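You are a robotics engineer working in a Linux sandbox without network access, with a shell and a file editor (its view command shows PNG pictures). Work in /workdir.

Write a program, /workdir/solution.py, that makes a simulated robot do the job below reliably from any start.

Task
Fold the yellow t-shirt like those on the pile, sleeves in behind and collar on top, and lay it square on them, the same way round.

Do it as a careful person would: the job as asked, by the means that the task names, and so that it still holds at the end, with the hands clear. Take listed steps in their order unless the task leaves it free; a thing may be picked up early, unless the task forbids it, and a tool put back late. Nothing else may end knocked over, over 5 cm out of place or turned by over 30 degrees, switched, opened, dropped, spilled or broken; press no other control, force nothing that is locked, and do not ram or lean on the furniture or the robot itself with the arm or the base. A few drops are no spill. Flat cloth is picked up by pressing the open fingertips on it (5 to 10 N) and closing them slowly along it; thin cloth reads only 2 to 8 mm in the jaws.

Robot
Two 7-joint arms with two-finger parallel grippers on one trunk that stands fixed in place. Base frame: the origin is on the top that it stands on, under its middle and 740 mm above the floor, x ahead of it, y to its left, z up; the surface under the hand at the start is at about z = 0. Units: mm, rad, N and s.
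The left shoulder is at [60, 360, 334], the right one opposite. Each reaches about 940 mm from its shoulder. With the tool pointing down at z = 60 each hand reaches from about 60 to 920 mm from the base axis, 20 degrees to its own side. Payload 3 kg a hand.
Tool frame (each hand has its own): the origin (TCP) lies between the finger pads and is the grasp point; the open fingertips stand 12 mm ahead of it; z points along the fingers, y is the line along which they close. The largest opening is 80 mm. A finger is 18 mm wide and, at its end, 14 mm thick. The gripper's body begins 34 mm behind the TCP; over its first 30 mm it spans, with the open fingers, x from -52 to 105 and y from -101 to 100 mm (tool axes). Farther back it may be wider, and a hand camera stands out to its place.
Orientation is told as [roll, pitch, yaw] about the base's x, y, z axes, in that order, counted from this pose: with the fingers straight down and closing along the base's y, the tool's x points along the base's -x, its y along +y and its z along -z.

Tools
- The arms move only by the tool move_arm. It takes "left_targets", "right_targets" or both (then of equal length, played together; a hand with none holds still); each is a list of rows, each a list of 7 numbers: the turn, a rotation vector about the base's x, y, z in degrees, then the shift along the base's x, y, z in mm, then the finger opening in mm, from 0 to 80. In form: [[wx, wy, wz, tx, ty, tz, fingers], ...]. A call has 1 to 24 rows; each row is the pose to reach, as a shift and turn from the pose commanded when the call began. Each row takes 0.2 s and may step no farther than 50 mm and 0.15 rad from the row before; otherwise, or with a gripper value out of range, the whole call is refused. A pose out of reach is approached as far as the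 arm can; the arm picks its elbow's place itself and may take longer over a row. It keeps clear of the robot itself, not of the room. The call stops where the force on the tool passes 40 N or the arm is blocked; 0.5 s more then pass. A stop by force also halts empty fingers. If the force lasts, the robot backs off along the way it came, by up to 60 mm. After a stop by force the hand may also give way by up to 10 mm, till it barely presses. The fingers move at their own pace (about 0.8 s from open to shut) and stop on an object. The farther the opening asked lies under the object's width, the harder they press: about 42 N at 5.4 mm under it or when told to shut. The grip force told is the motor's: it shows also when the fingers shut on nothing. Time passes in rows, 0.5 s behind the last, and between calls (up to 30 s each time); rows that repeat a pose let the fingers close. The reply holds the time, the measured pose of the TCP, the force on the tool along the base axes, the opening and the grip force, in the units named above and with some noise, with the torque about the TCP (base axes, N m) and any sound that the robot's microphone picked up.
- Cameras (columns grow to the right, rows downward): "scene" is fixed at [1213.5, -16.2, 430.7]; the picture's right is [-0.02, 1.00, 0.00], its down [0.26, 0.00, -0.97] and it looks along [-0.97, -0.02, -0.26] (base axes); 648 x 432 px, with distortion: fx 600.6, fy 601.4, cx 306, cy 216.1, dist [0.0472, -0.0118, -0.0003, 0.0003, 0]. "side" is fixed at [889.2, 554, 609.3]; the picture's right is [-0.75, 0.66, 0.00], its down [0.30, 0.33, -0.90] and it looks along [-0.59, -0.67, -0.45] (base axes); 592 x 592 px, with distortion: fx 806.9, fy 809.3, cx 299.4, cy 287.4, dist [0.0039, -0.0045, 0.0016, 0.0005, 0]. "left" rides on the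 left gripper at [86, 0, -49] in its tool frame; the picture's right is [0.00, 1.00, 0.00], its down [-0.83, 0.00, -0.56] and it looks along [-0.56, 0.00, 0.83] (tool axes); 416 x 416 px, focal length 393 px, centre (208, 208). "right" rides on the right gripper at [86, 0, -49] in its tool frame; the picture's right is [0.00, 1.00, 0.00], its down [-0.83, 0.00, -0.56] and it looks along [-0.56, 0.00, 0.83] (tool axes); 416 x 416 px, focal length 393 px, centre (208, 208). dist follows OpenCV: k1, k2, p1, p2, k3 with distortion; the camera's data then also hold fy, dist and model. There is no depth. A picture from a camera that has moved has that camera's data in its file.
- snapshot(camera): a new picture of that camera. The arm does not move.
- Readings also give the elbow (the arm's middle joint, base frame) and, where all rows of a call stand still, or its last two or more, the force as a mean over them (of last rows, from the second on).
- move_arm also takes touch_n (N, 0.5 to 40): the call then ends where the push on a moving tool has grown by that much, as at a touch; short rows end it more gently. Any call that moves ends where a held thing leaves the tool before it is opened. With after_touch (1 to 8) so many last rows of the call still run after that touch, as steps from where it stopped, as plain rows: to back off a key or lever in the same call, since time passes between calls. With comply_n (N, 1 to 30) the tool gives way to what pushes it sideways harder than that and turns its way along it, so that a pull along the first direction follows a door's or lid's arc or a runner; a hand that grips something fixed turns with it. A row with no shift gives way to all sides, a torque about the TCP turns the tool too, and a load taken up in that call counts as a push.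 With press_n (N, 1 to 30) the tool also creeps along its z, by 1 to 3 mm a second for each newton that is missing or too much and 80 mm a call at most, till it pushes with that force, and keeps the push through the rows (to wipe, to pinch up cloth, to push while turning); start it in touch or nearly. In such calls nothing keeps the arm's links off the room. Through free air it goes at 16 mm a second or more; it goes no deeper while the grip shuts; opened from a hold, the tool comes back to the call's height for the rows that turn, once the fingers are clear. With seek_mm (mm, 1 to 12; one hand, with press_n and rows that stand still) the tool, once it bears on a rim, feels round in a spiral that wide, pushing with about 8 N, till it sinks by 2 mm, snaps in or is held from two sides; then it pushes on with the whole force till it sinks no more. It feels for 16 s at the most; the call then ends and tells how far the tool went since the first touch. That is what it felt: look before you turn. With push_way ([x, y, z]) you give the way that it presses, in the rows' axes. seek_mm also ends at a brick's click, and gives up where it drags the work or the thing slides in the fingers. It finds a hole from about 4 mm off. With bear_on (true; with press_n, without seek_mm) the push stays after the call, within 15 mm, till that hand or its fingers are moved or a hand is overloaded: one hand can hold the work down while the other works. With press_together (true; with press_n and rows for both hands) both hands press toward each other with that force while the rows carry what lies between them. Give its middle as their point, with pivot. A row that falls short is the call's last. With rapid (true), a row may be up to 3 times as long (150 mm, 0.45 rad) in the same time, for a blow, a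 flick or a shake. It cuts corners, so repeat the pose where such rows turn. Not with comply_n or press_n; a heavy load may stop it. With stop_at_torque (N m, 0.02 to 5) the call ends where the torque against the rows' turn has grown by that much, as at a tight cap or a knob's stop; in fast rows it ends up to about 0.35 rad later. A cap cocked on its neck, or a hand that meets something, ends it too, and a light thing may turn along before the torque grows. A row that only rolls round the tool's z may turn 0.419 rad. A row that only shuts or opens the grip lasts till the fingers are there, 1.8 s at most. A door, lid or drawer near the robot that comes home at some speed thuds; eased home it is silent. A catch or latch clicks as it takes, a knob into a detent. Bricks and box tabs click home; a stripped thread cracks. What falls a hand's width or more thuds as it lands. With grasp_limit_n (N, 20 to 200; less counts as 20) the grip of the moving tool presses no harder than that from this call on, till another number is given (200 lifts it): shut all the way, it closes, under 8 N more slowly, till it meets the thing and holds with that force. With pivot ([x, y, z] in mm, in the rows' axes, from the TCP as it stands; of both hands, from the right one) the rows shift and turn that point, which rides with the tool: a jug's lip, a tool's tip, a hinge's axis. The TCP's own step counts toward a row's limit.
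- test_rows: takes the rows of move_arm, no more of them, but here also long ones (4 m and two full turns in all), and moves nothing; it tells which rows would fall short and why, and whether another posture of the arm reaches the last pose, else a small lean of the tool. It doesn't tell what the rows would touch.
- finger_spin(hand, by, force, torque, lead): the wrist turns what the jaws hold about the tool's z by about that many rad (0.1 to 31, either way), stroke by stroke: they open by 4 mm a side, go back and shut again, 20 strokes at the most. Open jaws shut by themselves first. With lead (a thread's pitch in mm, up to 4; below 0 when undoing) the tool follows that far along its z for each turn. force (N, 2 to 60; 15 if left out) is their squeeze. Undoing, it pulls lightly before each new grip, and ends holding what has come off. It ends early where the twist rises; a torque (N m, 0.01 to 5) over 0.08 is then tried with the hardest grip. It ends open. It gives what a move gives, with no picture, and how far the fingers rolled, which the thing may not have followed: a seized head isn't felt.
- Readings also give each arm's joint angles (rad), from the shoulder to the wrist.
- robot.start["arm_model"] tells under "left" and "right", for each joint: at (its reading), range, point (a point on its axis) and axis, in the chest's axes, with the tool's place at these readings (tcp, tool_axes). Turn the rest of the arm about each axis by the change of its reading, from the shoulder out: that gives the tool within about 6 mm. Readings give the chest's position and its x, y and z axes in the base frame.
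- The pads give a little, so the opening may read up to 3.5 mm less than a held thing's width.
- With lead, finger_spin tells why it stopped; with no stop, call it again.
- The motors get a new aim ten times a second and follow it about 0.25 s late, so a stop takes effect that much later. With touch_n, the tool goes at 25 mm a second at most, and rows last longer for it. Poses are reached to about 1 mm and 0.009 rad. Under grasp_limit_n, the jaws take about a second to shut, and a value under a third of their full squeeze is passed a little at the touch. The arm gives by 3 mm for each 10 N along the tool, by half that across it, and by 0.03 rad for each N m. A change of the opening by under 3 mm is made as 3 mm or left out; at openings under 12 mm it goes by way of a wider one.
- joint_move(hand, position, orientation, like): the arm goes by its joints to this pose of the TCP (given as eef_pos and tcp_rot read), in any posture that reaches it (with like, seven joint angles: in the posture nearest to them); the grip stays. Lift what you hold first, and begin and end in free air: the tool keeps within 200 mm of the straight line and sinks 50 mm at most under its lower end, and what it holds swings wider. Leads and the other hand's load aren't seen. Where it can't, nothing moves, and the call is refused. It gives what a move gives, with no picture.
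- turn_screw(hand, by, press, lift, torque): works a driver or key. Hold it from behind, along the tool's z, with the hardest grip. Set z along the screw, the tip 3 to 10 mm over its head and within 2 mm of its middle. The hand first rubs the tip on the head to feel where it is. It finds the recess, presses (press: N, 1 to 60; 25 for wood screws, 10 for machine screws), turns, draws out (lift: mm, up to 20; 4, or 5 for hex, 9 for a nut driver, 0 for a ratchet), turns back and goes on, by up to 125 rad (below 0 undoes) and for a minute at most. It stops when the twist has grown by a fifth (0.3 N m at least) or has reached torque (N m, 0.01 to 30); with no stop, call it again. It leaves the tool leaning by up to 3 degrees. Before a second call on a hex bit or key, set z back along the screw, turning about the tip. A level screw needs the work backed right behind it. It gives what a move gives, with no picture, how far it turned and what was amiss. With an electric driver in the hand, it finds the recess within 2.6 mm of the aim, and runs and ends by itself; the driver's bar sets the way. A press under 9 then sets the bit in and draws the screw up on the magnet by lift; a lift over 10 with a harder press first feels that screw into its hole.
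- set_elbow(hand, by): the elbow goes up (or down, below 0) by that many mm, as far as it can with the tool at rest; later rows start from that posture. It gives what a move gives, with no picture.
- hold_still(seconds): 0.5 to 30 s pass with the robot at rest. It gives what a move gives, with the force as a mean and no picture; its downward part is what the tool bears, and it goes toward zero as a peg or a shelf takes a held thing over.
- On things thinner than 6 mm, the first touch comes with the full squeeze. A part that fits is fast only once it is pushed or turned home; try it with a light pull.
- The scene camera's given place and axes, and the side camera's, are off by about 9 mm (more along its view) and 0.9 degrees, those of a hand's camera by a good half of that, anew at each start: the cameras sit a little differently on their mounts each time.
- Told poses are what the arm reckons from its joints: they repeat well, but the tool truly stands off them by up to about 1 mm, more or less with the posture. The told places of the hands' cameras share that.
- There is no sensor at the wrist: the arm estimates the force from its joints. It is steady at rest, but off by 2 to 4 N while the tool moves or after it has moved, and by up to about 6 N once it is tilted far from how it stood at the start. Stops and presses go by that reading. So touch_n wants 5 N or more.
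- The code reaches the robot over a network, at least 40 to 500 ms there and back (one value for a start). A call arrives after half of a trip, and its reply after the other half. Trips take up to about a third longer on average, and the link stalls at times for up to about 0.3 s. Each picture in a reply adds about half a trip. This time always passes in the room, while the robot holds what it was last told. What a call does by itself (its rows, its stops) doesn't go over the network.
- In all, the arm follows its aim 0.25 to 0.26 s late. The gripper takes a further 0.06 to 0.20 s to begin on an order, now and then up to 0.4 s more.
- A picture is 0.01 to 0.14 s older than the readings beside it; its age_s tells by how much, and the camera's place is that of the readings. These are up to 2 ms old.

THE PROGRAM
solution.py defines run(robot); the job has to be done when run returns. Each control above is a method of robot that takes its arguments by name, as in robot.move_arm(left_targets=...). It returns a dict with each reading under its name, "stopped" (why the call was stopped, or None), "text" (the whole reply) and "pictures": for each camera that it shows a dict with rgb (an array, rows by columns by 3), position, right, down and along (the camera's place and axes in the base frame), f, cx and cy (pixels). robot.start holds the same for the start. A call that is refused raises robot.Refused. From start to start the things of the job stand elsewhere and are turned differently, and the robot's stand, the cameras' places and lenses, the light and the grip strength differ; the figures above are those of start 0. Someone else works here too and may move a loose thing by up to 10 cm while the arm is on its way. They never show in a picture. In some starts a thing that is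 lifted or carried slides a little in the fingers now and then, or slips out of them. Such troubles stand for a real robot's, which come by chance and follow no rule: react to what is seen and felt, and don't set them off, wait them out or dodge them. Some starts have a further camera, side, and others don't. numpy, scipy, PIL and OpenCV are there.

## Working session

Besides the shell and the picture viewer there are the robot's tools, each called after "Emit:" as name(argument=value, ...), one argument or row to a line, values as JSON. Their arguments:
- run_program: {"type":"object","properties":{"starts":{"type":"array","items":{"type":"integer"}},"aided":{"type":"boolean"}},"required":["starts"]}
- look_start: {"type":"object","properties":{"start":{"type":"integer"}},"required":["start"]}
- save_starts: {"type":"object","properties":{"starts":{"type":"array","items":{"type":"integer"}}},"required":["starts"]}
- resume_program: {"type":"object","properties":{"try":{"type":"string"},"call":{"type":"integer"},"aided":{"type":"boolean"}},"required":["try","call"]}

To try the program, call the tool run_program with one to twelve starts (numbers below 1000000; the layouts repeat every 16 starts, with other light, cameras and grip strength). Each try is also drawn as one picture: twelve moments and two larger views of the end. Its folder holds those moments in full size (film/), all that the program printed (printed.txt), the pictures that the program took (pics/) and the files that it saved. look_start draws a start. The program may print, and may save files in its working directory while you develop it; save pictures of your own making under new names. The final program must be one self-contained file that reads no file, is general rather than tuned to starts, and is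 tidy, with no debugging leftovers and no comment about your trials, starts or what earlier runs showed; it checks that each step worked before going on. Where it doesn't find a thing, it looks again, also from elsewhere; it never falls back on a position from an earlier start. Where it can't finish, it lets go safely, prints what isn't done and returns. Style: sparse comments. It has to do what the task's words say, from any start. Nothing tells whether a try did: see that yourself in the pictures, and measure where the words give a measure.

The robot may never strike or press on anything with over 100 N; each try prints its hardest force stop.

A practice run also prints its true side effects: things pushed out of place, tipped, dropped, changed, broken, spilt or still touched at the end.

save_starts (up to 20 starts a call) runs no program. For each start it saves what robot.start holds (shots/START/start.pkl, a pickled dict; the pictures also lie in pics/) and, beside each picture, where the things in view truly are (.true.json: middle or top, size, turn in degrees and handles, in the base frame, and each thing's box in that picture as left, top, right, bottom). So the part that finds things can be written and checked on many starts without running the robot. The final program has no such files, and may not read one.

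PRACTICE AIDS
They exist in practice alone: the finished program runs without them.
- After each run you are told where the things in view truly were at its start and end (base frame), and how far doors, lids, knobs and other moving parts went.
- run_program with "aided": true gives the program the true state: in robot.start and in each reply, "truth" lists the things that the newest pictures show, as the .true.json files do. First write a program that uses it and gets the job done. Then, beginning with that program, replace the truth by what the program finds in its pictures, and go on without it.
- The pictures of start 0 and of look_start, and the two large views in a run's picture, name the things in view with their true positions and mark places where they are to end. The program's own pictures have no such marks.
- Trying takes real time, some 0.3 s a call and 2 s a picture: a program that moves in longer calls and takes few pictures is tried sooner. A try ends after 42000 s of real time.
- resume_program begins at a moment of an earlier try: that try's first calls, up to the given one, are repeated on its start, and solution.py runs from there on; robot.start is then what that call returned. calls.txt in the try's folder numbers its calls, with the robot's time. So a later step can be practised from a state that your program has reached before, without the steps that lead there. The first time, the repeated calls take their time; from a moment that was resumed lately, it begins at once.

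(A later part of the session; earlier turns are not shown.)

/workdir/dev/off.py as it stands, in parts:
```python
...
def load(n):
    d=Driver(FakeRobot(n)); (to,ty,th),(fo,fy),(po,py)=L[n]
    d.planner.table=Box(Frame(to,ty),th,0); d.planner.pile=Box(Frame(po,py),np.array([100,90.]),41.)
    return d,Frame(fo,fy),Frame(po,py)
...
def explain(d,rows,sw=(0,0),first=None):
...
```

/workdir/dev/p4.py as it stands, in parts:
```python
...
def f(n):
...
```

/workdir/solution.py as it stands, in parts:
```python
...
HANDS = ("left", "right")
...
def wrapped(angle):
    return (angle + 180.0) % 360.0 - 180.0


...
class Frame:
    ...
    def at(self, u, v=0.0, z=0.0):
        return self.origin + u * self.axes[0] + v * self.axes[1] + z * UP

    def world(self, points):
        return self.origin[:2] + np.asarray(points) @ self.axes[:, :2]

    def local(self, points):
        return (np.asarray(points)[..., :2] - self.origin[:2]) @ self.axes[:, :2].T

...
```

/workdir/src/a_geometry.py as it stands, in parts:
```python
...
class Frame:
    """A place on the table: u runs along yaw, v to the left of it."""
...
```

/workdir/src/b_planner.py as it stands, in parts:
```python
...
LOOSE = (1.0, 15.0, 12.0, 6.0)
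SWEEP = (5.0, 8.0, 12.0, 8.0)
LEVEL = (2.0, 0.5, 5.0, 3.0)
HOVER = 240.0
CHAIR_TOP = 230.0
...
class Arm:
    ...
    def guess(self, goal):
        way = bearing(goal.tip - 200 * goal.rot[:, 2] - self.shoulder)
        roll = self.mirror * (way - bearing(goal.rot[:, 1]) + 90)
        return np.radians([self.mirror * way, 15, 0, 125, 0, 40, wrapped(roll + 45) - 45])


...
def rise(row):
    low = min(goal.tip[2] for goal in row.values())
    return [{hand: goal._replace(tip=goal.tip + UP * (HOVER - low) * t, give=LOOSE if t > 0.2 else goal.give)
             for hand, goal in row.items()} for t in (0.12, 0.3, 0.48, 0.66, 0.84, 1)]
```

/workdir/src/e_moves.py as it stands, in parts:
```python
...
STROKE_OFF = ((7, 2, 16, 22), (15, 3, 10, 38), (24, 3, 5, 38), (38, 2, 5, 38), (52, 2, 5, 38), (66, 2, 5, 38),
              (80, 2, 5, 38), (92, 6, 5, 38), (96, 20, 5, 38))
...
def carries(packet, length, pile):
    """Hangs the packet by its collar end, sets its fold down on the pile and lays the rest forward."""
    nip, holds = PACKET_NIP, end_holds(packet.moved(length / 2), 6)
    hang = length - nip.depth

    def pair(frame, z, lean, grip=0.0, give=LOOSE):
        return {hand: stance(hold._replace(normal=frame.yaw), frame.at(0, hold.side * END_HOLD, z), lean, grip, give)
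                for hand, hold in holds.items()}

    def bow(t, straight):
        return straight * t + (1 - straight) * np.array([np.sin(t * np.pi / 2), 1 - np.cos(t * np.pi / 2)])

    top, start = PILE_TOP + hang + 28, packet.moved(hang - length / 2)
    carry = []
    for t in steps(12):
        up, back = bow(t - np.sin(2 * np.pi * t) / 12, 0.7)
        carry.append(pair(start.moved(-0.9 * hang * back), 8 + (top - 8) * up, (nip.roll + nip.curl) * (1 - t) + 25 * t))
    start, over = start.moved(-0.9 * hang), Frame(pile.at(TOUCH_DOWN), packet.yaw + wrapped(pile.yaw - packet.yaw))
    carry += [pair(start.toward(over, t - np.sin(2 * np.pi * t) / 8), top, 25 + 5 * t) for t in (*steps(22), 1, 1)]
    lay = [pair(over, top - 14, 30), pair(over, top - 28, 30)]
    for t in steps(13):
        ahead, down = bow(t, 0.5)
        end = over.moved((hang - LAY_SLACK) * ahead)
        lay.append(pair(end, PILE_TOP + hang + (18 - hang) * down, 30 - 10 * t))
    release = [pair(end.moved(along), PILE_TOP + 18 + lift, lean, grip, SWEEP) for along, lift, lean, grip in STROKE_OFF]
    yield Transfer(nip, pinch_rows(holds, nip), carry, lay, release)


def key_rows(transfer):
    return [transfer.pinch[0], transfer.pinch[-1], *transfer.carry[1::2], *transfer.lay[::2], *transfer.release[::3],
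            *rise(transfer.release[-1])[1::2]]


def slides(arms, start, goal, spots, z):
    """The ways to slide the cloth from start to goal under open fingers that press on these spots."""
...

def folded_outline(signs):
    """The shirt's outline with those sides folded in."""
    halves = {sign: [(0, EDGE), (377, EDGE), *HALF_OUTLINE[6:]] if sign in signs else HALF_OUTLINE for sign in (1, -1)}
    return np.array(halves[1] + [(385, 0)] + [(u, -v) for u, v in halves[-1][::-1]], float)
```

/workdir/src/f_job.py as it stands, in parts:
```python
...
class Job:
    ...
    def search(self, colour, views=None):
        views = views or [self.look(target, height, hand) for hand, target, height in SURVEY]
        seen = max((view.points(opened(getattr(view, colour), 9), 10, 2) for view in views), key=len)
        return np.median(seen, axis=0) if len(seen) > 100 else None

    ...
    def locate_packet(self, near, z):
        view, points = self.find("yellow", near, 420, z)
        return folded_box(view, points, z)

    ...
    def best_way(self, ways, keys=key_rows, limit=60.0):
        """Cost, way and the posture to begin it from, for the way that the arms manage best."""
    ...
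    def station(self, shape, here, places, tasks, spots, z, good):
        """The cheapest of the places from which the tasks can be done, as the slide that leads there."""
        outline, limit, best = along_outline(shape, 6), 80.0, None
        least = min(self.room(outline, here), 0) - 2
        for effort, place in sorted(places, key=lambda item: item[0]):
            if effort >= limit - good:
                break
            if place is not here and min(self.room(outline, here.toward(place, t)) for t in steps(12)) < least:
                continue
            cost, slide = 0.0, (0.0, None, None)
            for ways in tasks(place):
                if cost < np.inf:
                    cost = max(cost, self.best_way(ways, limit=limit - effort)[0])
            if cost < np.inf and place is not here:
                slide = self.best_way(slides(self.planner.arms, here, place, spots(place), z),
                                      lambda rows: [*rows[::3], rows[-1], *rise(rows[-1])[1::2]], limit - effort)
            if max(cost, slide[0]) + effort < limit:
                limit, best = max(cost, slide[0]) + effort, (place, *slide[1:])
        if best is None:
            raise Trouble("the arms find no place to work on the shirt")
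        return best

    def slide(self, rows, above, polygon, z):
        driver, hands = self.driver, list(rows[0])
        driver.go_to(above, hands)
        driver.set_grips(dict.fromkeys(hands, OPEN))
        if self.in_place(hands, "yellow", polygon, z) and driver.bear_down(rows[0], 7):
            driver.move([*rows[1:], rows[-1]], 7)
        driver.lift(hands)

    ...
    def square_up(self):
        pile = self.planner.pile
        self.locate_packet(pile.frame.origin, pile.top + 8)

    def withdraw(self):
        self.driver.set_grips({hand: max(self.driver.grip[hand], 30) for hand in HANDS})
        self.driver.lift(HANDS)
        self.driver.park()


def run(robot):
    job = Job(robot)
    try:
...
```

```bash
cd /workdir && cat > dev/p3.py <<'E'
exec(open('/workdir/dev/off.py').read())
for n in (10,5):
    d,F,P=load(n)
    w=next(carries(Frame((400,-70),P.yaw),204,P))
    print(n,P.origin,P.yaw); explain(d,key_rows(w)[:1]+key_rows(w)[7::2],(70,70))
E
OMP_NUM_THREADS=1 python3 dev/p3.py
```

```text
10 [ 253. -545.    0.] -25.0
 0 c   0.0 |l [509 -42  16] e  0 r[0 0 0] q[ 0.3  0.8  0.4  1.9 -0.3  0.7 -1.2] sw68 cr0.0@0 |r [ 448 -172   16] e  0 r[0 0 0] q[-0.2  0.4  0.5  2.6 -0.2  0.2 -0.6] sw65 cr0.0@0
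 1 c  10.2 |l [352  32 227] e  0 r[0 1 0] q[-0.1  0.1  0.9  2.2  0.2  1.3 -1.4] sw12 cr0.0@0 |r [291 -99 227] e  1 r[46  5  3] q[ 0.7 -0.5  0.3  2.9 -0.3  0.8  0.1] sw-46 cr0.0@0
 2 c   0.0 |l [342   0 227] e  0 r[0 0 0] q[-0.1  0.1  0.9  2.2  0.2  1.3 -1.3] sw29 cr0.0@0 |r [ 281 -131  227] e  0 r[1 0 0] q[ 1.  -0.5 -0.4  2.8  0.3  1.  -0.7] sw68 cr0.0@0
 3 c   0.0 |l [311 -95 227] e  0 r[-1  0  0] q[ 0.1  0.4  1.   2.   0.   1.2 -1. ] sw75 cr0.0@0 |r [ 250 -226  227] e  0 r[-2  1  0] q[ 0.7 -0.8 -0.5  3.   0.1  1.2 -0.8] sw122 cr0.0@0
 4 c   0.4 |l [ 262 -242  227] e  0 r[-1  0  0] q[ 0.5  0.7  0.9  1.5 -0.1  1.3 -0.7] sw97 cr0.0@0 |r [ 201 -372  227] e  0 r[-9  3  1] q[ 0.3 -1.  -0.7  3.  -0.2  1.6 -1. ] sw197 cr0.0@43
 5 c   1.6 |l [ 220 -369  227] e  0 r[-1 -1  0] q[ 1.   1.2  0.8  0.6 -0.3  1.7 -0.6] sw18 cr0.0@0 |r [ 160 -500  227] e  0 r[-17  -5  -1] q[ 0.2 -0.8 -1.   2.8 -0.5  1.8 -1.4] sw209 cr0.1@45
 6 c   1.2 |l [ 201 -429  227] e  0 r[ -9 -11   0] q[ 1.   1.2  0.8  0.6 -0.3  1.4 -0.6] sw18 cr0.0@30 |r [ 140 -559  227] e  0 r[0 0 0] q[-0.  -1.  -1.   2.8 -0.7  1.7 -1.5] sw252 cr0.0@5
 7 c   1.7 |l [ 197 -440  227] e  0 r[ -9 -14   0] q[ 1.   1.2  0.8  0.6 -0.3  1.4 -0.6] sw19 cr0.0@30 |r [ 136 -570  227] e  0 r[0 0 0] q[-0.  -1.  -1.   2.8 -0.7  1.7 -1.5] sw249 cr0.0@5
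 8 c   1.9 |l [ 210 -446  193] e  0 r[-12 -13   0] q[ 1.   1.3  0.8  0.6 -0.3  1.3 -0.6] sw18 cr0.0@30 |r [ 149 -576  193] e  0 r[0 0 0] q[ 0.1 -0.9 -1.1  2.8 -0.8  1.6 -1.5] sw241 cr0.0@3
 9 c   3.7 |l [ 259 -469  160] e  0 r[-21 -16   0] q[ 1.   1.3  0.7  0.6 -0.4  1.1 -0.6] sw17 cr0.0@0 |r [ 199 -599  160] e  0 r[0 0 0] q[ 0.3 -0.8 -1.3  2.7 -0.8  1.4 -1.5] sw217 cr0.0@0
10 c   6.4 |l [ 300 -488  113] e  0 r[-29 -20   0] q[ 1.   1.4  0.6  0.6 -0.5  0.8 -0.6] sw16 cr0.0@0 |r [ 239 -618  113] e  0 r[1 0 0] q[ 0.5 -0.7 -1.6  2.7 -0.8  1.2 -1.4] sw191 cr0.0@0
11 c  11.7 |l [ 328 -500   59] e  0 r[-38 -27   1] q[ 1.1  1.5  0.6  0.6 -0.6  0.5 -0.6] sw14 cr0.0@0 |r [ 267 -631   59] e  0 r[1 0 0] q[ 0.9 -0.6 -1.9  2.6 -0.9  1.  -1.4] sw176 cr0.0@0
12 c  31.5 |l [ 362 -517   61] e 17 r[-23 -40  -5] q[ 1.   1.6  0.8  0.6 -0.5  0.3 -0.8] sw18 cr0.0@0 |r [ 301 -647   61] e  0 r[0 0 0] q[ 0.8 -0.7 -1.9  2.6 -1.   0.7 -1.3] sw183 cr0.0@0
13 c3637.3 |l [ 415 -541  127] e 56 r[-31 -50   3] q[ 0.9  1.6  1.   0.6 -0.4  0.2 -1.1] sw17 cr0.0@0 |r [ 354 -672  127] e 21 r[2 1 0] q[ 0.8 -0.6 -1.7  2.6 -0.9  0.8 -1.4] sw182 cr0.0@0
14 c 466.6 |l [ 415 -541  240] e 20 r[-36 -57   1] q[ 0.9  1.5  1.1  0.6 -0.4  0.2 -1.1] sw17 cr0.0@0 |r [ 354 -672  240] e  7 r[2 1 0] q[ 0.5 -0.6 -1.3  2.5 -0.6  1.1 -1.5] sw179 cr0.0@0
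5 [ 316. -510.    0.] -22.0
 0 c   0.0 |l [508 -36  16] e  0 r[0 0 0] q[ 0.3  0.7  0.4  1.9 -0.3  0.6 -1.1] sw69 cr0.0@0 |r [ 454 -169   16] e  0 r[0 0 0] q[-0.2  0.5  0.5  2.6 -0.2  0.2 -0.7] sw66 cr0.0@0
 1 c  11.4 |l [347  29 227] e  0 r[0 1 0] q[-0.2  0.   0.9  2.3  0.2  1.2 -1.3] sw9 cr0.0@0 |r [ 293 -104  227] e  0 r[48  9  3] q[ 0.7 -0.5  0.4  2.9 -0.3  0.8  0.1] sw-61 cr0.0@0
 2 c   0.0 |l [341  -1 227] e  0 r[0 0 0] q[-0.1  0.1  0.9  2.2  0.2  1.2 -1.2] sw28 cr0.0@0 |r [ 287 -134  227] e  0 r[1 0 0] q[ 0.9 -0.5 -0.3  2.8  0.3  1.  -0.8] sw53 cr0.0@0
 3 c   0.0 |l [322 -88 227] e  0 r[-1  0  0] q[ 0.   0.4  1.   2.   0.   1.2 -1. ] sw78 cr0.0@0 |r [ 268 -222  227] e  0 r[0 0 0] q[ 0.7 -0.7 -0.4  2.9  0.1  1.1 -0.9] sw97 cr0.0@0
 4 c   0.0 |l [ 294 -225  227] e  0 r[-1 -1  0] q[ 0.4  0.7  0.9  1.6 -0.1  1.3 -0.7] sw99 cr0.0@0 |r [ 240 -358  227] e  0 r[0 0 0] q[ 0.3 -0.9 -0.6  3.  -0.2  1.4 -1.1] sw171 cr0.0@0
 5 c   0.0 |l [ 269 -343  227] e  0 r[-2 -1  0] q[ 0.8  1.1  0.8  0.9 -0.2  1.6 -0.6] sw47 cr0.0@0 |r [ 215 -476  227] e  0 r[0 0 0] q[ 0.1 -0.9 -0.8  2.9 -0.4  1.5 -1.4] sw202 cr0.0@0
 6 c   0.6 |l [ 257 -397  227] e  0 r[-8 -7  0] q[ 0.9  1.2  0.8  0.6 -0.3  1.5 -0.6] sw18 cr0.0@0 |r [ 203 -531  227] e  0 r[0 0 0] q[ 0.1 -0.8 -0.9  2.8 -0.5  1.6 -1.5] sw201 cr0.0@0
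 7 c   0.9 |l [ 255 -408  227] e  0 r[-10  -8   0] q[ 1.   1.2  0.8  0.6 -0.3  1.5 -0.6] sw18 cr0.0@0 |r [ 201 -541  227] e  0 r[0 0 0] q[ 0.1 -0.8 -0.9  2.8 -0.5  1.6 -1.5] sw198 cr0.0@0
 8 c   1.1 |l [ 268 -413  193] e  0 r[-11  -9   0] q[ 1.   1.2  0.8  0.6 -0.3  1.4 -0.6] sw18 cr0.0@0 |r [ 214 -546  193] e  0 r[0 0 0] q[ 0.2 -0.7 -1.   2.8 -0.6  1.4 -1.5] sw183 cr0.0@0
 9 c   2.5 |l [ 318 -433  160] e  0 r[-18 -12   0] q[ 0.9  1.3  0.7  0.6 -0.4  1.2 -0.7] sw17 cr0.0@0 |r [ 265 -567  160] e  0 r[1 0 0] q[ 0.4 -0.5 -1.2  2.7 -0.5  1.2 -1.5] sw140 cr0.0@0
10 c   4.6 |l [ 360 -450  113] e  0 r[-25 -16   0] q[ 0.9  1.4  0.7  0.6 -0.4  1.  -0.7] sw16 cr0.0@0 |r [ 306 -584  113] e  0 r[2 0 0] q[ 0.8 -0.2 -1.6  2.7 -0.3  0.9 -1.7] sw65 cr0.0@0
11 c   7.9 |l [ 388 -462   59] e  0 r[-32 -20   1] q[ 1.   1.5  0.6  0.6 -0.5  0.7 -0.6] sw15 cr0.0@0 |r [ 334 -595   59] e  0 r[ 6 -4  0] q[ 1.7 -0.2 -2.5  2.6 -0.1  0.6 -1.8] sw45 cr0.0@0
12 c  17.3 |l [ 424 -476   61] e  8 r[-20 -34  -4] q[ 0.9  1.6  0.7  0.6 -0.5  0.4 -0.8] sw18 cr0.0@0 |r [ 370 -609   61] e  0 r[0 0 0] q[ 1.7 -0.2 -2.5  2.6 -0.2  0.4 -1.8] sw48 cr0.0@0
13 c 611.0 |l [ 477 -498  127] e 24 r[-36 -42  -1] q[ 0.9  1.5  0.7  0.6 -0.5  0.2 -0.8] sw13 cr0.0@0 |r [ 423 -631  127] e  3 r[9 8 1] q[ 1.8 -0.1 -2.4  2.6 -0.2  0.4 -1.7] sw16 cr0.4@147
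14 c  67.2 |l [ 477 -498  240] e  6 r[-42 -45   0] q[ 0.9  1.4  0.6  0.6 -0.5  0.2 -0.7] sw12 cr0.0@0 |r [ 423 -631  240] e  2 r[2 3 0] q[ 1.7  0.2 -2.3  2.4  0.2  0.9 -2. ] sw-46 cr0.0@0
```

```bash
cd /workdir && python3 - <<'E'
p='src/b_planner.py'; s=open(p).read()
s=s.replace('''LEVEL = (2.0, 0.5, 5.0, 3.0)
''','''FADING = (22.0, 10.0, 12.0, 8.0)
LEVEL = (2.0, 0.5, 5.0, 3.0)
''')
s=s.replace("give=LOOSE if t > 0.2 else goal.give)","give=np.maximum(goal.give, LOOSE if t > 0.2 else 0))")
open(p,'w').write(s)
p='src/e_moves.py'; s=open(p).read()
s=s.replace("PILE_TOP + 18 + lift, lean, grip, SWEEP) for along, lift, lean, grip in STROKE_OFF]","PILE_TOP + 18 + lift, lean, grip, SWEEP if along < 20 else FADING)\n               for along, lift, lean, grip in STROKE_OFF]")
open(p,'w').write(s)
p='src/f_job.py'; s=open(p).read()
s=s.replace('''        pile = self.planner.pile
        self.locate_packet(pile.frame.origin, pile.top + 8)
''','''        pile = self.planner.pile
        for attempt in range(3):
            packet = self.locate_packet(pile.frame.origin, pile.top + 8)
            here, outline = packet.frame, packet.frame.world(CORNERS * packet.half)
            if attempt == 2 or np.abs(pile.frame.local(outline) - CORNERS * packet.half).max() < 8:
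                break
            goal = Frame(pile.frame.origin, here.yaw + wrapped(pile.frame.yaw - here.yaw))
            _, rows, above = self.best_way(slides(self.planner.arms, here, goal, ((0, 0),), pile.top + 16), slide_keys)
            if rows:
                self.slide(rows, above, outline, pile.top + 8)
''')
s=s.replace('''spots(place), z),
                                      lambda rows: [*rows[::3], rows[-1], *rise(rows[-1])[1::2]], limit - effort)''','''spots(place), z), slide_keys, limit - effort)''')
open(p,'w').write(s)
p='src/e_moves.py'; s=open(p).read()
s=s.replace('''def folded_outline(signs):''','''def slide_keys(rows):
    return [*rows[::3], rows[-1], *rise(rows[-1])[1::2]]


def folded_outline(signs):''')
open(p,'w').write(s)
E
cat > dev/hook.py <<'E'


# ---- development hook ----
import os, re, time, pickle, traceback, inspect
_log = open("log.txt", "a"); np.set_printoptions(suppress=True, linewidth=200)
def log(*a): print(*a, file=_log, flush=True)
STARTNO = int((re.search(r"start(\d+)", os.getcwd()) or [0, 0])[1])
def _where():
    return "/".join(f.function for f in inspect.stack()[::-1] if f.function in (
        "get_bearings", "fold_sides", "fold_in_half", "lay_on_pile", "square_up", "bring", "slide", "perform", "bear_down", "lift", "withdraw", "find_pile", "smooth", "mend"))
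class Spy:
    def __init__(s, robot): s.r = robot; s.start = robot.start; s.Refused = robot.Refused; s.n = 0; s.truth = None
    def __getattr__(s, name):
        def call(**kw):
            t = time.time()
            try: l = getattr(s.r, name)(**kw)
            except s.Refused as e:
                log("REFUSED", name, _where(), str(e)[:300]); raise
            s.n += 1
            if name == "snapshot":
                s.truth = l.get("truth"); return l
            hands = [h for h in HANDS if h + "_targets" in kw or kw.get("hand") == h]
            extra = [x for x in l["text"].split("\n") if not x.startswith(("left", "right", "chest", "time"))]
            rows = len(kw.get(hands[0] + "_targets", [])) if hands else 0
            if name != "joint_move" or l["stopped"]:
                log(f"#{s.n} {name} {rows} {kw.get('press_n', '')} {_where()} t={l['time']:.1f} ({time.time()-t:.0f}s)", "STOP " + str(l["stopped"]) if l["stopped"] else "", *extra)
                for h in hands:
                    log("      ", h[0], l[h + "_eef_pos"], np.round(np.degrees(l[h + "_tcp_rot"])), "F", l.get(h + "_mean force", l[h + "_wrist_force"]), "op", l[h + "_opening"], "q", np.round(l[h + "_joint angles"], 1))
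            return l
        return call
def _wrap(cls, name, after):
    old = getattr(cls, name)
    def new(self, *a, **k):
        t = time.process_time(); r = old(self, *a, **k); after(self, a, r, time.process_time() - t); return r
    setattr(cls, name, new)
_seen = []
def _found(job, a, r, dt):
    view, points = r
    tr = job.robot.truth
    _seen.append(dict(where=_where(), colour=a[0], z=a[3], picture=dict(view.picture), error=view.error.copy(), points=points, truth=tr, call=job.robot.n,
                      pile=job.planner.pile and (job.planner.pile.frame.origin, job.planner.pile.frame.yaw)))
    pickle.dump(_seen, open("seen.pkl", "wb"))
    log("FOUND", len(_seen) - 1, a[0], _where(), "call", job.robot.n)
_wrap(Job, "find", _found)
_wrap(Job, "station", lambda j, a, r, dt: log("STATION", np.round(a[1].origin[:2]), round(a[1].yaw), "->", np.round(r[0].origin[:2]), round(r[0].yaw), f"{dt:.0f}s"))
_wrap(Job, "in_place", lambda j, a, r, dt: r or log("NOT IN PLACE", a[1], _where()))
_wrap(Job, "perform", lambda j, a, r, dt: log("PERFORMED", r))
_wrap(Job, "locate_packet", lambda j, a, r, dt: log("PACKET", np.round(r.frame.origin[:2]), round(r.frame.yaw, 1), np.round(2 * r.half), "rel pile", np.round(j.planner.pile.frame.local(r.frame.origin)), round(wrapped(r.frame.yaw - j.planner.pile.frame.yaw), 1)))
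_match = match
def match(shape, points, guess):
    r = _match(shape, points, guess)
    log("MATCH", len(shape), "off", np.round(guess.local(r[0].at(200)) - (200, 0), 1), round(wrapped(r[0].yaw - guess.yaw), 1), "stray", round(r[1], 1)); return r
_run = run
def run(robot):
    try: _run(Spy(robot))
    except Exception as e:
        log(traceback.format_exc()); print("EXC", repr(e)[:200])
E
cat > mk.sh <<'E'
#!/bin/bash
cd /workdir; cat src/*.py "$@" > solution.py; python3 -m py_compile solution.py
E
chmod +x mk.sh; ./mk.sh dev/hook.py; time OMP_NUM_THREADS=1 timeout 570 python3 dev/p4.py 5 10 13 15
```

```text
5: (418,-42) 9 [stay c[0.6, 0.7] 1s] [stay c[2.6] 1s] [(array([ 19., -83.]), 149, 'l') c[13.2] 49s] [stay c[13.2] 10s] end [ 340. -140.] -22
10: (364,-86) 30 [(array([30.,  0.]), 0, 'rl') c[2.0, 2.1] 14s] [stay c[2.0, 2.1] 8s] [(array([0., 0.]), 30, 'rl') c[1.7] 8s] [stay c[1.7] 1s] [(array([-4., 30.]), 95, 'l') c[19.3] 51s] [stay c[19.3] 32s] end [ 340. -140.] -25
13: (361,44) 14 [stay c[1.7, 1.3] 12s] [(array([60.,  0.]), 0, 'lr') c[1.7] 9s] [stay c[1.7] 1s] [(array([  14., -160.]), 131, 'l') c[9.8] 32s] [stay c[9.8] 2s] end [ 340. -140.] -35
15: (320,-104) 27 [(array([60., 50.]), 0, 'lr') c[1.0, 2.0] 25s] [stay c[1.0, 2.0] 6s] [(array([0., 0.]), 30, 'lr') c[1.7] 5s] [stay c[1.7] 1s] [(array([ 13., 136.]), 163, 'l') c[13.9] 36s] [stay c[13.9] 10s] end [340.   0.] 40
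real	3m18.616s
user	4m46.667s
sys	0m27.832s
```

Emit:
run_program(
  starts=[0,1,2,3,5,6,8,10,11,12,13,15],
  aided=true,
)

```text
start 0: the program ran to its end; ended at 285 s after 135 calls; force stops 1, the hardest at 54 N; side effects: none; picture: runs/014_start0/film.png
truly, at the start (base frame, mm): yellow t-shirt middle [302.0, -37.0, 2.0], its own corners (two of the hem, then the upper outer ends) [[298.0, -291.0, 2.0], [58.0, -109.0, 2.0], [180.0, 183.0, 3.0], [546.0, -95.0, 3.0]], the middle of its top edge [411.0, 107.0, 2.0], 100% lying open; folded t-shirt middle [476.0, -429.0, 30.0], turned -80.0 degrees; folded t-shirt middle [474.0, -425.0, 10.0], turned -82.0 degrees
truly, at the end (base frame, mm): yellow t-shirt middle [449.0, -70.0, 5.0], its own corners (two of the hem, then the upper outer ends) [[424.0, -300.0, 2.0], [302.0, -205.0, 17.0], [531.0, -15.0, 11.0], [663.0, -106.0, 1.0]], the middle of its top edge [529.0, 94.0, 2.0], 76% lying open; folded t-shirt middle [476.0, -429.0, 30.0], turned -80.0 degrees; folded t-shirt middle [474.0, -425.0, 10.0], turned -82.0 degrees
Not finished: the sides are not folded in

start 1: the program ran to its end; ended at 269 s after 139 calls; force stops 1, the hardest at 44 N; side effects: none; picture: runs/014_start1/film.png
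truly, at the start (base frame, mm): yellow t-shirt middle [396.0, -105.0, 2.0], its own corners (two of the hem, then the upper outer ends) [[161.0, -202.0, 2.0], [233.0, 90.0, 2.0], [549.0, 94.0, 3.0], [439.0, -353.0, 3.0]], the middle of its top edge [571.0, -148.0, 2.0], 100% lying open; folded t-shirt middle [279.0, -448.0, 30.0], turned -90.0 degrees; folded t-shirt middle [284.0, -443.0, 10.0], turned -93.0 degrees
truly, at the end (base frame, mm): yellow t-shirt middle [248.0, -446.0, 53.0], its own corners (two of the hem, then the upper outer ends) [[341.0, -411.0, 55.0], [342.0, -496.0, 56.0], [253.0, -412.0, 66.0], [235.0, -398.0, 49.0]], the middle of its top edge [345.0, -443.0, 50.0], 29% lying open; folded t-shirt middle [279.0, -448.0, 30.0], turned -90.0 degrees; folded t-shirt middle [284.0, -443.0, 10.0], turned -93.0 degrees
Not finished: the front of a folded shirt does not show

start 2: the program ran to its end; ended at 304 s after 137 calls; force stops 3, the hardest at 60 N; side effects: none; picture: runs/014_start2/film.png
truly, at the start (base frame, mm): yellow t-shirt middle [273.0, -49.0, 2.0], its own corners (two of the hem, then the upper outer ends) [[317.0, -299.0, 2.0], [47.0, -166.0, 3.0], [111.0, 144.0, 3.0], [524.0, -60.0, 3.0]], the middle of its top edge [353.0, 113.0, 2.0], 100% lying open; folded t-shirt middle [491.0, -379.0, 30.0], turned -22.0 degrees; folded t-shirt middle [485.0, -370.0, 10.0], turned -24.0 degrees
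truly, at the end (base frame, mm): yellow t-shirt middle [416.0, -42.0, 5.0], its own corners (two of the hem, then the upper outer ends) [[327.0, -255.0, 2.0], [229.0, -120.0, 12.0], [501.0, 3.0, 23.0], [602.0, -128.0, 18.0]], the middle of its top edge [544.0, 87.0, 2.0], 77% lying open; folded t-shirt middle [491.0, -379.0, 30.0], turned -22.0 degrees; folded t-shirt middle [485.0, -370.0, 10.0], turned -24.0 degrees
Not finished: the sides are not folded in

start 3: the program ran to its end; ended at 273 s after 133 calls; force stops 0; side effects: none; picture: runs/014_start3/film.png
truly, at the start (base frame, mm): yellow t-shirt middle [277.0, 1.0, 2.0], its own corners (two of the hem, then the upper outer ends) [[463.0, 175.0, 2.0], [498.0, -124.0, 3.0], [204.0, -239.0, 3.0], [150.0, 218.0, 3.0]], the middle of its top edge [98.0, -20.0, 2.0], 100% lying open; folded t-shirt middle [402.0, 322.0, 30.0], turned 67.0 degrees; folded t-shirt middle [399.0, 320.0, 10.0], turned 64.0 degrees
truly, at the end (base frame, mm): yellow t-shirt middle [282.0, 43.0, 5.0], its own corners (two of the hem, then the upper outer ends) [[464.0, 186.0, 2.0], [490.0, 20.0, 19.0], [177.0, 58.0, 6.0], [159.0, 221.0, 1.0]], the middle of its top edge [108.0, -13.0, 2.0], 76% lying open; folded t-shirt middle [399.0, 328.0, 30.0], turned 68.0 degrees; folded t-shirt middle [398.0, 322.0, 10.0], turned 65.0 degrees
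Not finished: the sides are not folded in

start 5: the program ran to its end; ended at 113 s after 62 calls; force stops 0; side effects: none; picture: runs/014_start5/film.png
truly, at the start (base frame, mm): yellow t-shirt middle [424.0, -41.0, 2.0], its own corners (two of the hem, then the upper outer ends) [[243.0, -220.0, 2.0], [199.0, 78.0, 3.0], [490.0, 201.0, 3.0], [557.0, -254.0, 3.0]], the middle of its top edge [602.0, -15.0, 2.0], 100% lying open; folded t-shirt middle [316.0, -510.0, 30.0], turned -112.0 degrees; folded t-shirt middle [319.0, -507.0, 10.0], turned -114.0 degrees
truly, at the end (base frame, mm): yellow t-shirt middle [423.0, -71.0, 4.0], its own corners (two of the hem, then the upper outer ends) [[242.0, -222.0, 2.0], [225.0, -60.0, 17.0], [512.0, -94.0, 15.0], [554.0, -248.0, 1.0]], the middle of its top edge [596.0, -12.0, 2.0], 78% lying open; folded t-shirt middle [316.0, -510.0, 30.0], turned -112.0 degrees; folded t-shirt middle [319.0, -507.0, 10.0], turned -114.0 degrees
Not finished: an arm finds no way back

start 6: the program ran to its end; ended at 446 s after 217 calls; force stops 0; side effects: none; picture: runs/014_start6/film.png
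truly, at the start (base frame, mm): yellow t-shirt middle [431.0, 19.0, 2.0], its own corners (two of the hem, then the upper outer ends) [[265.0, -174.0, 2.0], [197.0, 119.0, 3.0], [477.0, 266.0, 3.0], [581.0, -182.0, 3.0]], the middle of its top edge [606.0, 60.0, 2.0], 100% lying open; folded t-shirt middle [391.0, -389.0, 30.0], turned -77.0 degrees; folded t-shirt middle [395.0, -379.0, 10.0], turned -79.0 degrees
truly, at the end (base frame, mm): yellow t-shirt middle [362.0, -132.0, 12.0], its own corners (two of the hem, then the upper outer ends) [[441.0, -107.0, 12.0], [444.0, -158.0, 10.0], [379.0, -72.0, 18.0], [376.0, -135.0, 5.0]], the middle of its top edge [456.0, -120.0, 5.0], 26% lying open; folded t-shirt middle [391.0, -389.0, 30.0], turned -77.0 degrees; folded t-shirt middle [395.0, -379.0, 10.0], turned -79.0 degrees
Not finished: the shirt is not on the pile

start 8: the program ran to its end; ended at 326 s after 153 calls; force stops 1, the hardest at 47 N; side effects: none; picture: runs/014_start8/film.png
truly, at the start (base frame, mm): yellow t-shirt middle [263.0, -52.0, 2.0], its own corners (two of the hem, then the upper outer ends) [[501.0, 38.0, 2.0], [420.0, -252.0, 3.0], [104.0, -246.0, 3.0], [228.0, 197.0, 3.0]], the middle of its top edge [90.0, -3.0, 2.0], 100% lying open; folded t-shirt middle [430.0, 268.0, 30.0], turned 84.0 degrees; folded t-shirt middle [425.0, 264.0, 10.0], turned 81.0 degrees
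truly, at the end (base frame, mm): yellow t-shirt middle [294.0, -50.0, 4.0], its own corners (two of the hem, then the upper outer ends) [[529.0, 39.0, 2.0], [451.0, -252.0, 2.0], [171.0, -178.0, 34.0], [252.0, 193.0, 2.0]], the middle of its top edge [119.0, -10.0, 2.0], 99% lying open; folded t-shirt middle [430.0, 268.0, 30.0], turned 84.0 degrees; folded t-shirt middle [425.0, 264.0, 10.0], turned 81.0 degrees
Not finished: the sides are not folded in

start 10: the program ran to its end; ended at 222 s after 105 calls; force stops 0; side effects: none; picture: runs/014_start10/film.png
truly, at the start (base frame, mm): yellow t-shirt middle [370.0, -83.0, 2.0], its own corners (two of the hem, then the upper outer ends) [[268.0, -316.0, 2.0], [117.0, -55.0, 3.0], [343.0, 167.0, 3.0], [573.0, -231.0, 3.0]], the middle of its top edge [526.0, 7.0, 2.0], 100% lying open; folded t-shirt middle [253.0, -545.0, 30.0], turned -115.0 degrees; folded t-shirt middle [255.0, -543.0, 10.0], turned -118.0 degrees
truly, at the end (base frame, mm): yellow t-shirt middle [342.0, -172.0, 14.0], its own corners (two of the hem, then the upper outer ends) [[314.0, -263.0, 14.0], [266.0, -240.0, 11.0], [386.0, -212.0, 23.0], [381.0, -160.0, 8.0]], the middle of its top edge [294.0, -249.0, 7.0], 27% lying open; folded t-shirt middle [253.0, -545.0, 30.0], turned -115.0 degrees; folded t-shirt middle [255.0, -543.0, 10.0], turned -118.0 degrees
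Not finished: the front of a folded shirt does not show

start 11: the program ran to its end; ended at 322 s after 154 calls; force stops 6, the hardest at 59 N; side effects: none; picture: runs/014_start11/film.png
truly, at the start (base frame, mm): yellow t-shirt middle [297.0, -39.0, 2.0], its own corners (two of the hem, then the upper outer ends) [[112.0, -214.0, 2.0], [75.0, 85.0, 3.0], [369.0, 202.0, 3.0], [426.0, -255.0, 3.0]], the middle of its top edge [475.0, -17.0, 2.0], 100% lying open; folded t-shirt middle [285.0, -442.0, 30.0], turned -62.0 degrees; folded t-shirt middle [287.0, -434.0, 10.0], turned -65.0 degrees
truly, at the end (base frame, mm): yellow t-shirt middle [294.0, -63.0, 4.0], its own corners (two of the hem, then the upper outer ends) [[106.0, -208.0, 2.0], [93.0, -34.0, 18.0], [390.0, -81.0, 7.0], [420.0, -250.0, 2.0]], the middle of its top edge [469.0, -11.0, 2.0], 79% lying open; folded t-shirt middle [285.0, -442.0, 30.0], turned -62.0 degrees; folded t-shirt middle [287.0, -434.0, 10.0], turned -65.0 degrees
Not finished: the sides are not folded in

start 12: the program ran to its end; ended at 320 s after 137 calls; force stops 1, the hardest at 47 N; side effects: none; picture: runs/014_start12/film.png
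truly, at the start (base frame, mm): yellow t-shirt middle [296.0, -41.0, 2.0], its own corners (two of the hem, then the upper outer ends) [[135.0, -238.0, 2.0], [60.0, 54.0, 3.0], [336.0, 207.0, 3.0], [451.0, -239.0, 3.0]], the middle of its top edge [470.0, 4.0, 2.0], 100% lying open
truly, at the end (base frame, mm): yellow t-shirt middle [350.0, -147.0, 4.0], its own corners (two of the hem, then the upper outer ends) [[211.0, -336.0, 2.0], [149.0, -172.0, 15.0], [438.0, -149.0, 14.0], [512.0, -289.0, 1.0]], the middle of its top edge [506.0, -50.0, 2.0], 79% lying open; folded t-shirt middle [281.0, -464.0, 30.0], turned -57.0 degrees; folded t-shirt middle [281.0, -459.0, 10.0], turned -60.0 degrees
Not finished: the sides are not folded in

start 13: the program ran to its end; ended at 288 s after 135 calls; force stops 0; side effects: none; picture: runs/014_start13/film.png
truly, at the start (base frame, mm): yellow t-shirt middle [369.0, 47.0, 2.0], its own corners (two of the hem, then the upper outer ends) [[206.0, -148.0, 2.0], [133.0, 144.0, 3.0], [411.0, 295.0, 3.0], [522.0, -152.0, 3.0]], the middle of its top edge [543.0, 91.0, 2.0], 100% lying open; folded t-shirt middle [467.0, -354.0, 30.0], turned -125.0 degrees; folded t-shirt middle [468.0, -350.0, 10.0], turned -128.0 degrees
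truly, at the end (base frame, mm): yellow t-shirt middle [451.0, -62.0, 12.0], its own corners (two of the hem, then the upper outer ends) [[532.0, -91.0, 14.0], [503.0, -138.0, 10.0], [499.0, -35.0, 14.0], [449.0, -100.0, 8.0]], the middle of its top edge [527.0, -119.0, 7.0], 27% lying open; folded t-shirt middle [467.0, -354.0, 30.0], turned -125.0 degrees; folded t-shirt middle [468.0, -350.0, 10.0], turned -128.0 degrees
Not finished: the front of a folded shirt does not show

start 15: the program ran to its end; ended at 230 s after 107 calls; force stops 0; side effects: none; picture: runs/014_start15/film.png
truly, at the start (base frame, mm): yellow t-shirt middle [326.0, -101.0, 2.0], its own corners (two of the hem, then the upper outer ends) [[213.0, -328.0, 2.0], [75.0, -60.0, 3.0], [311.0, 150.0, 3.0], [521.0, -260.0, 3.0]], the middle of its top edge [487.0, -19.0, 2.0], 100% lying open; folded t-shirt middle [344.0, -564.0, 30.0], turned -50.0 degrees; folded t-shirt middle [343.0, -563.0, 10.0], turned -53.0 degrees
truly, at the end (base frame, mm): yellow t-shirt middle [384.0, -56.0, 7.0], its own corners (two of the hem, then the upper outer ends) [[295.0, -228.0, 23.0], [250.0, -209.0, 14.0], [484.0, -14.0, 11.0], [392.0, 61.0, 13.0]], the middle of its top edge [481.0, 94.0, 2.0], 51% lying open; folded t-shirt middle [344.0, -564.0, 30.0], turned -50.0 degrees; folded t-shirt middle [343.0, -563.0, 10.0], turned -53.0 degrees
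Not finished: the shirt is not folded in half
```

```bash
cd /workdir; for s in 0 2 3 5 8 11 12; do echo "=== $s"; grep -E "STOP|REFUSED|STATION|NOT IN|PERFORMED|MATCH|PACKET|Trace" runs/014_start$s/log.txt | cut -c1-210 | head -40; done
```

```text
=== 0
MATCH 19 off [-2. -4.] -0.1 stray 3.8
STATION [299. -42.] 53 -> [419. -42.] 53 61s
MATCH 19 off [-2.5  0.8] 0.3 stray 4.3
STATION [417. -44.] 53 -> [417. -44.] 53 4s
PERFORMED True
MATCH 19 off [-2.9  4.4] 0.3 stray 92.0
MATCH 15 off [-3.4  2. ] 0.5 stray 20.9
PERFORMED False
MATCH 15 off [-0.7 -4.8] -0.5 stray 21.5
MATCH 11 off [ -0.5 -56.7] -2.8 stray 82.2
PERFORMED False
MATCH 15 off [-1.6 -2.2] 0.3 stray 21.9
MATCH 11 off [ -0.8 -54.3] -2.0 stray 82.4
PERFORMED False
MATCH 15 off [-0.7 -3.6] 0.3 stray 22.1
MATCH 11 off [  0.1 -52.4] -2.3 stray 84.7
#113 move_arm 7 7 fold_sides/perform t=242.6 (8s) STOP stopped in row 2 (right hand): the force on the tool passed its limit at 54 N (the readings are from after the stop); the commanded pose is now the measure
PERFORMED False
MATCH 15 off [-0.4 -0.4] -0.7 stray 21.4
MATCH 11 off [  0.2 -51.1] -2.6 stray 84.0
PERFORMED False
MATCH 15 off [-1.3 -3.6] 0.7 stray 22.1
MATCH 11 off [  0.2 -53.3] -1.5 stray 85.2
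=== 2
MATCH 19 off [-9.  -6.2] -0.0 stray 3.7
STATION [270. -56.] 64 -> [390.  -6.] 39 72s
MATCH 19 off [-0.7 -0.8] 0.0 stray 3.4
STATION [390.  -7.] 39 -> [390.  -7.] 39 3s
PERFORMED True
MATCH 19 off [-2.6  2.8] -0.4 stray 89.8
MATCH 15 off [-3.   0.6] -0.3 stray 17.2
#68 move_arm 3 7 fold_sides/perform/bear_down t=156.5 (15s) STOP stopped in row 3 (right hand): the force on the tool passed its limit at 50 N (the readings are from after the stop); the commanded pose is now t
PERFORMED False
MATCH 15 off [-0.4 -1.6] -0.6 stray 18.6
MATCH 11 off [ -0.4 -55.9] -2.7 stray 82.3
#83 move_arm 7 7 fold_sides/perform t=186.2 (10s) STOP stopped in row 2 (right hand): the force on the tool passed its limit at 60 N (the readings are from after the stop); the commanded pose is now the measure
PERFORMED False
MATCH 15 off [-0.5 -1.4] -0.1 stray 19.4
MATCH 11 off [  0.4 -55.7] -2.0 stray 83.5
#98 move_arm 7 7 fold_sides/perform t=216.5 (9s) STOP stopped in row 3 (right hand): the force on the tool passed its limit at 47 N (the readings are from after the stop); the commanded pose is now the measured
PERFORMED False
MATCH 15 off [-0.8 -2.4] -0.2 stray 19.1
MATCH 11 off [  0.4 -56.4] -2.1 stray 82.8
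PERFORMED False
MATCH 15 off [-1.3 -8.2] -2.0 stray 17.2
MATCH 11 off [ -0.1 -59.8] -2.2 stray 83.2
PERFORMED False
MATCH 15 off [-1.6 -3.1] -0.1 stray 19.0
MATCH 11 off [  2.2 -51.3] 0.6 stray 80.7
=== 3
MATCH 19 off [ 1.8 -3.9] 0.3 stray 3.0
STATION [284.   3.] -173 -> [284.   3.] -173 3s
#35 joint_move 0  fold_sides/perform t=78.8 (2s) STOP stopped (right hand): the arm was blocked; the commanded pose is now the measured one the left wrist leant on something, up to 50 N stops so far: 1 stopped 
PERFORMED True
MATCH 19 off [-5.2  6.7] 0.4 stray 93.5
MATCH 15 off [-5.5  3.8] 0.5 stray 21.3
PERFORMED False
MATCH 15 off [-0.9 -5.2] 0.2 stray 23.5
MATCH 11 off [  1.4 -38.5] 0.4 stray 103.4
PERFORMED False
MATCH 15 off [-0.6 -0.2] -0.4 stray 23.6
MATCH 11 off [  1.5 -45.2] -1.5 stray 91.3
PERFORMED False
MATCH 15 off [-1.6 -2.7] 0.3 stray 24.6
MATCH 11 off [  0.5 -48.8] -2.0 stray 87.9
PERFORMED False
MATCH 15 off [-1.3 -4.2] 0.2 stray 23.7
MATCH 11 off [  0.9 -51.9] -2.1 stray 85.0
PERFORMED False
MATCH 15 off [-1.5 -3.1] 0.4 stray 23.0
MATCH 11 off [  2.  -48.1] 0.4 stray 91.3
=== 5
MATCH 19 off [-8.6  1.2] 0.1 stray 3.5
STATION [418. -42.] 9 -> [418. -42.] 9 0s
PERFORMED True
MATCH 19 off [-3.4  4.7] 0.3 stray 88.8
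MATCH 15 off [-3.9  1.6] 0.6 stray 14.7
PERFORMED False
REFUSED joint_move fold_sides it found no way there; nothing moved
REFUSED joint_move fold_sides it found no way there; nothing moved
=== 8
MATCH 19 off [ 3.4 -2.8] 0.0 stray 3.4
STATION [270. -52.] 164 -> [300. -52.] 164 8s
MATCH 19 off [0.7 1.3] 0.6 stray 3.8
STATION [299. -53.] 165 -> [299. -53.] 165 4s
PERFORMED False
MATCH 19 off [-0.2  0.3] 0.2 stray 3.8
MATCH 15 off [ 0.2 51.6] 1.5 stray 91.0
STATION [299. -53.] 165 -> [299. -53.] 165 3s
PERFORMED False
MATCH 19 off [-0.9  1.3] 0.5 stray 4.3
MATCH 15 off [ 0.2 52.2] 1.1 stray 93.3
STATION [300. -55.] 165 -> [300. -55.] 165 3s
PERFORMED False
MATCH 19 off [-0.4  0.4] 0.1 stray 4.7
MATCH 15 off [ 1.6 49.9] 0.5 stray 94.8
STATION [300. -55.] 165 -> [300. -55.] 165 3s
PERFORMED False
MATCH 19 off [0.3 0. ] 0.0 stray 4.9
MATCH 15 off [ 2.3 50.6] 0.2 stray 94.3
STATION [300. -55.] 165 -> [300. -55.] 165 3s
PERFORMED False
MATCH 19 off [ 0.1 -0.1] -0.0 stray 4.5
MATCH 15 off [ 1.9 52.4] 0.6 stray 91.2
STATION [300. -55.] 165 -> [300. -55.] 165 4s
PERFORMED False
#148 joint_move 0  fold_sides t=313.8 (11s) STOP stopped (left hand): the force on the tool passed its limit at 47 N (the readings are from after the stop); the commanded pose is now the measured one stops so f
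MATCH 19 off [ 0.8 -0.7] -0.4 stray 51.9
MATCH 15 off [ 2.4 24.3] -0.2 stray 47.2
=== 11
MATCH 19 off [-0.2  4.7] 0.0 stray 3.5
STATION [291. -37.] 7 -> [351.  13.] 7 24s
#37 move_arm 3 7 fold_sides/bring/slide/bear_down t=91.9 (29s) STOP stopped in row 3 (right hand): the force on the tool passed its limit at 53 N (the readings are from after the stop); the commanded pose is no
MATCH 19 off [-66.  -41.8] -0.0 stray 3.8
STATION [291. -37.] 7 -> [291. -37.] 7 4s
PERFORMED True
MATCH 19 off [-5.5  3.9] -0.2 stray 86.0
MATCH 15 off [-5.8  0.9] -0.2 stray 8.8
#72 move_arm 7  fold_sides/perform t=168.8 (1s) STOP stopped in row 2 (left hand): the force on the tool passed its limit at 59 N (the readings are from after the stop) (hand on the robot's body); the commanded
PERFORMED False
MATCH 15 off [ 0.4 -0.3] 0.0 stray 8.5
MATCH 11 off [  1.3 -37.3] -0.3 stray 102.7
#90 move_arm 7  fold_sides/perform t=202.4 (1s) STOP stopped in row 3 (left hand): the force on the tool passed its limit at 54 N (the readings are from after the stop) (hand on the robot's body); the commanded
PERFORMED False
MATCH 15 off [-0.1  0.6] -0.1 stray 8.5
MATCH 11 off [  0.9 -37.5] -0.2 stray 101.5
#108 move_arm 7  fold_sides/perform t=236.2 (1s) STOP stopped in row 2 (left hand): the force on the tool passed its limit at 53 N (the readings are from after the stop) (hand on the robot's body); the commande
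PERFORMED False
MATCH 15 off [-0.2 -0.2] 0.1 stray 8.1
MATCH 11 off [  0.9 -36.1] 0.3 stray 103.9
#126 move_arm 7  fold_sides/perform t=269.1 (1s) STOP stopped in row 2 (left hand): the force on the tool passed its limit at 46 N (the readings are from after the stop) (hand on the robot's body); the commande
PERFORMED False
MATCH 15 off [ 0.1 -0.1] 0.1 stray 9.0
MATCH 11 off [  1.2 -37.2] -0.2 stray 102.9
REFUSED joint_move fold_sides/perform it found no way there; nothing moved
#146 move_arm 7  fold_sides/perform t=306.4 (1s) STOP stopped in row 2 (left hand): the force on the tool passed its limit at 46 N (the readings are from after the stop) (hand on the robot's body); the commande
PERFORMED False
MATCH 15 off [-0.1  0.5] -0.1 stray 9.1
MATCH 11 off [  1.  -35.9] -0.1 stray 102.9
=== 12
MATCH 19 off [3.1 2.4] 0.0 stray 4.4
STATION [288. -43.] 15 -> [348. -93.] 15 34s
MATCH 19 off [-1.5  0.7] 0.4 stray 4.5
STATION [347. -93.] 15 -> [347. -93.] 15 3s
#52 move_arm 7 7 fold_sides/perform t=134.9 (31s) STOP stopped in row 6 (left hand): the force on the tool passed its limit at 47 N (the readings are from after the stop); the commanded pose is now the measured
PERFORMED False
MATCH 19 off [-1.6  4.8] 0.1 stray 16.9
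MATCH 15 off [ 0.6 40.3] 0.3 stray 95.6
STATION [344. -89.] 15 -> [344. -89.] 15 3s
PERFORMED True
MATCH 19 off [-1.7  2. ] -0.1 stray 87.9
MATCH 15 off [-1.7  0.2] -0.3 stray 14.6
PERFORMED False
MATCH 15 off [ -7.  -10.9] 3.0 stray 16.3
MATCH 11 off [ -3.5 -59.9] 1.3 stray 87.4
PERFORMED False
MATCH 15 off [-2.6 -3.9] 0.5 stray 15.9
MATCH 11 off [ -0.2 -51.4] -0.3 stray 87.4
PERFORMED False
MATCH 15 off [-3.3 -6. ] 1.4 stray 16.9
MATCH 11 off [ -0.  -52.4] 0.3 stray 88.4
PERFORMED False
MATCH 15 off [-5.2 -9.9] 2.8 stray 16.0
MATCH 11 off [ -1.5 -57. ] 1.3 stray 85.1
```

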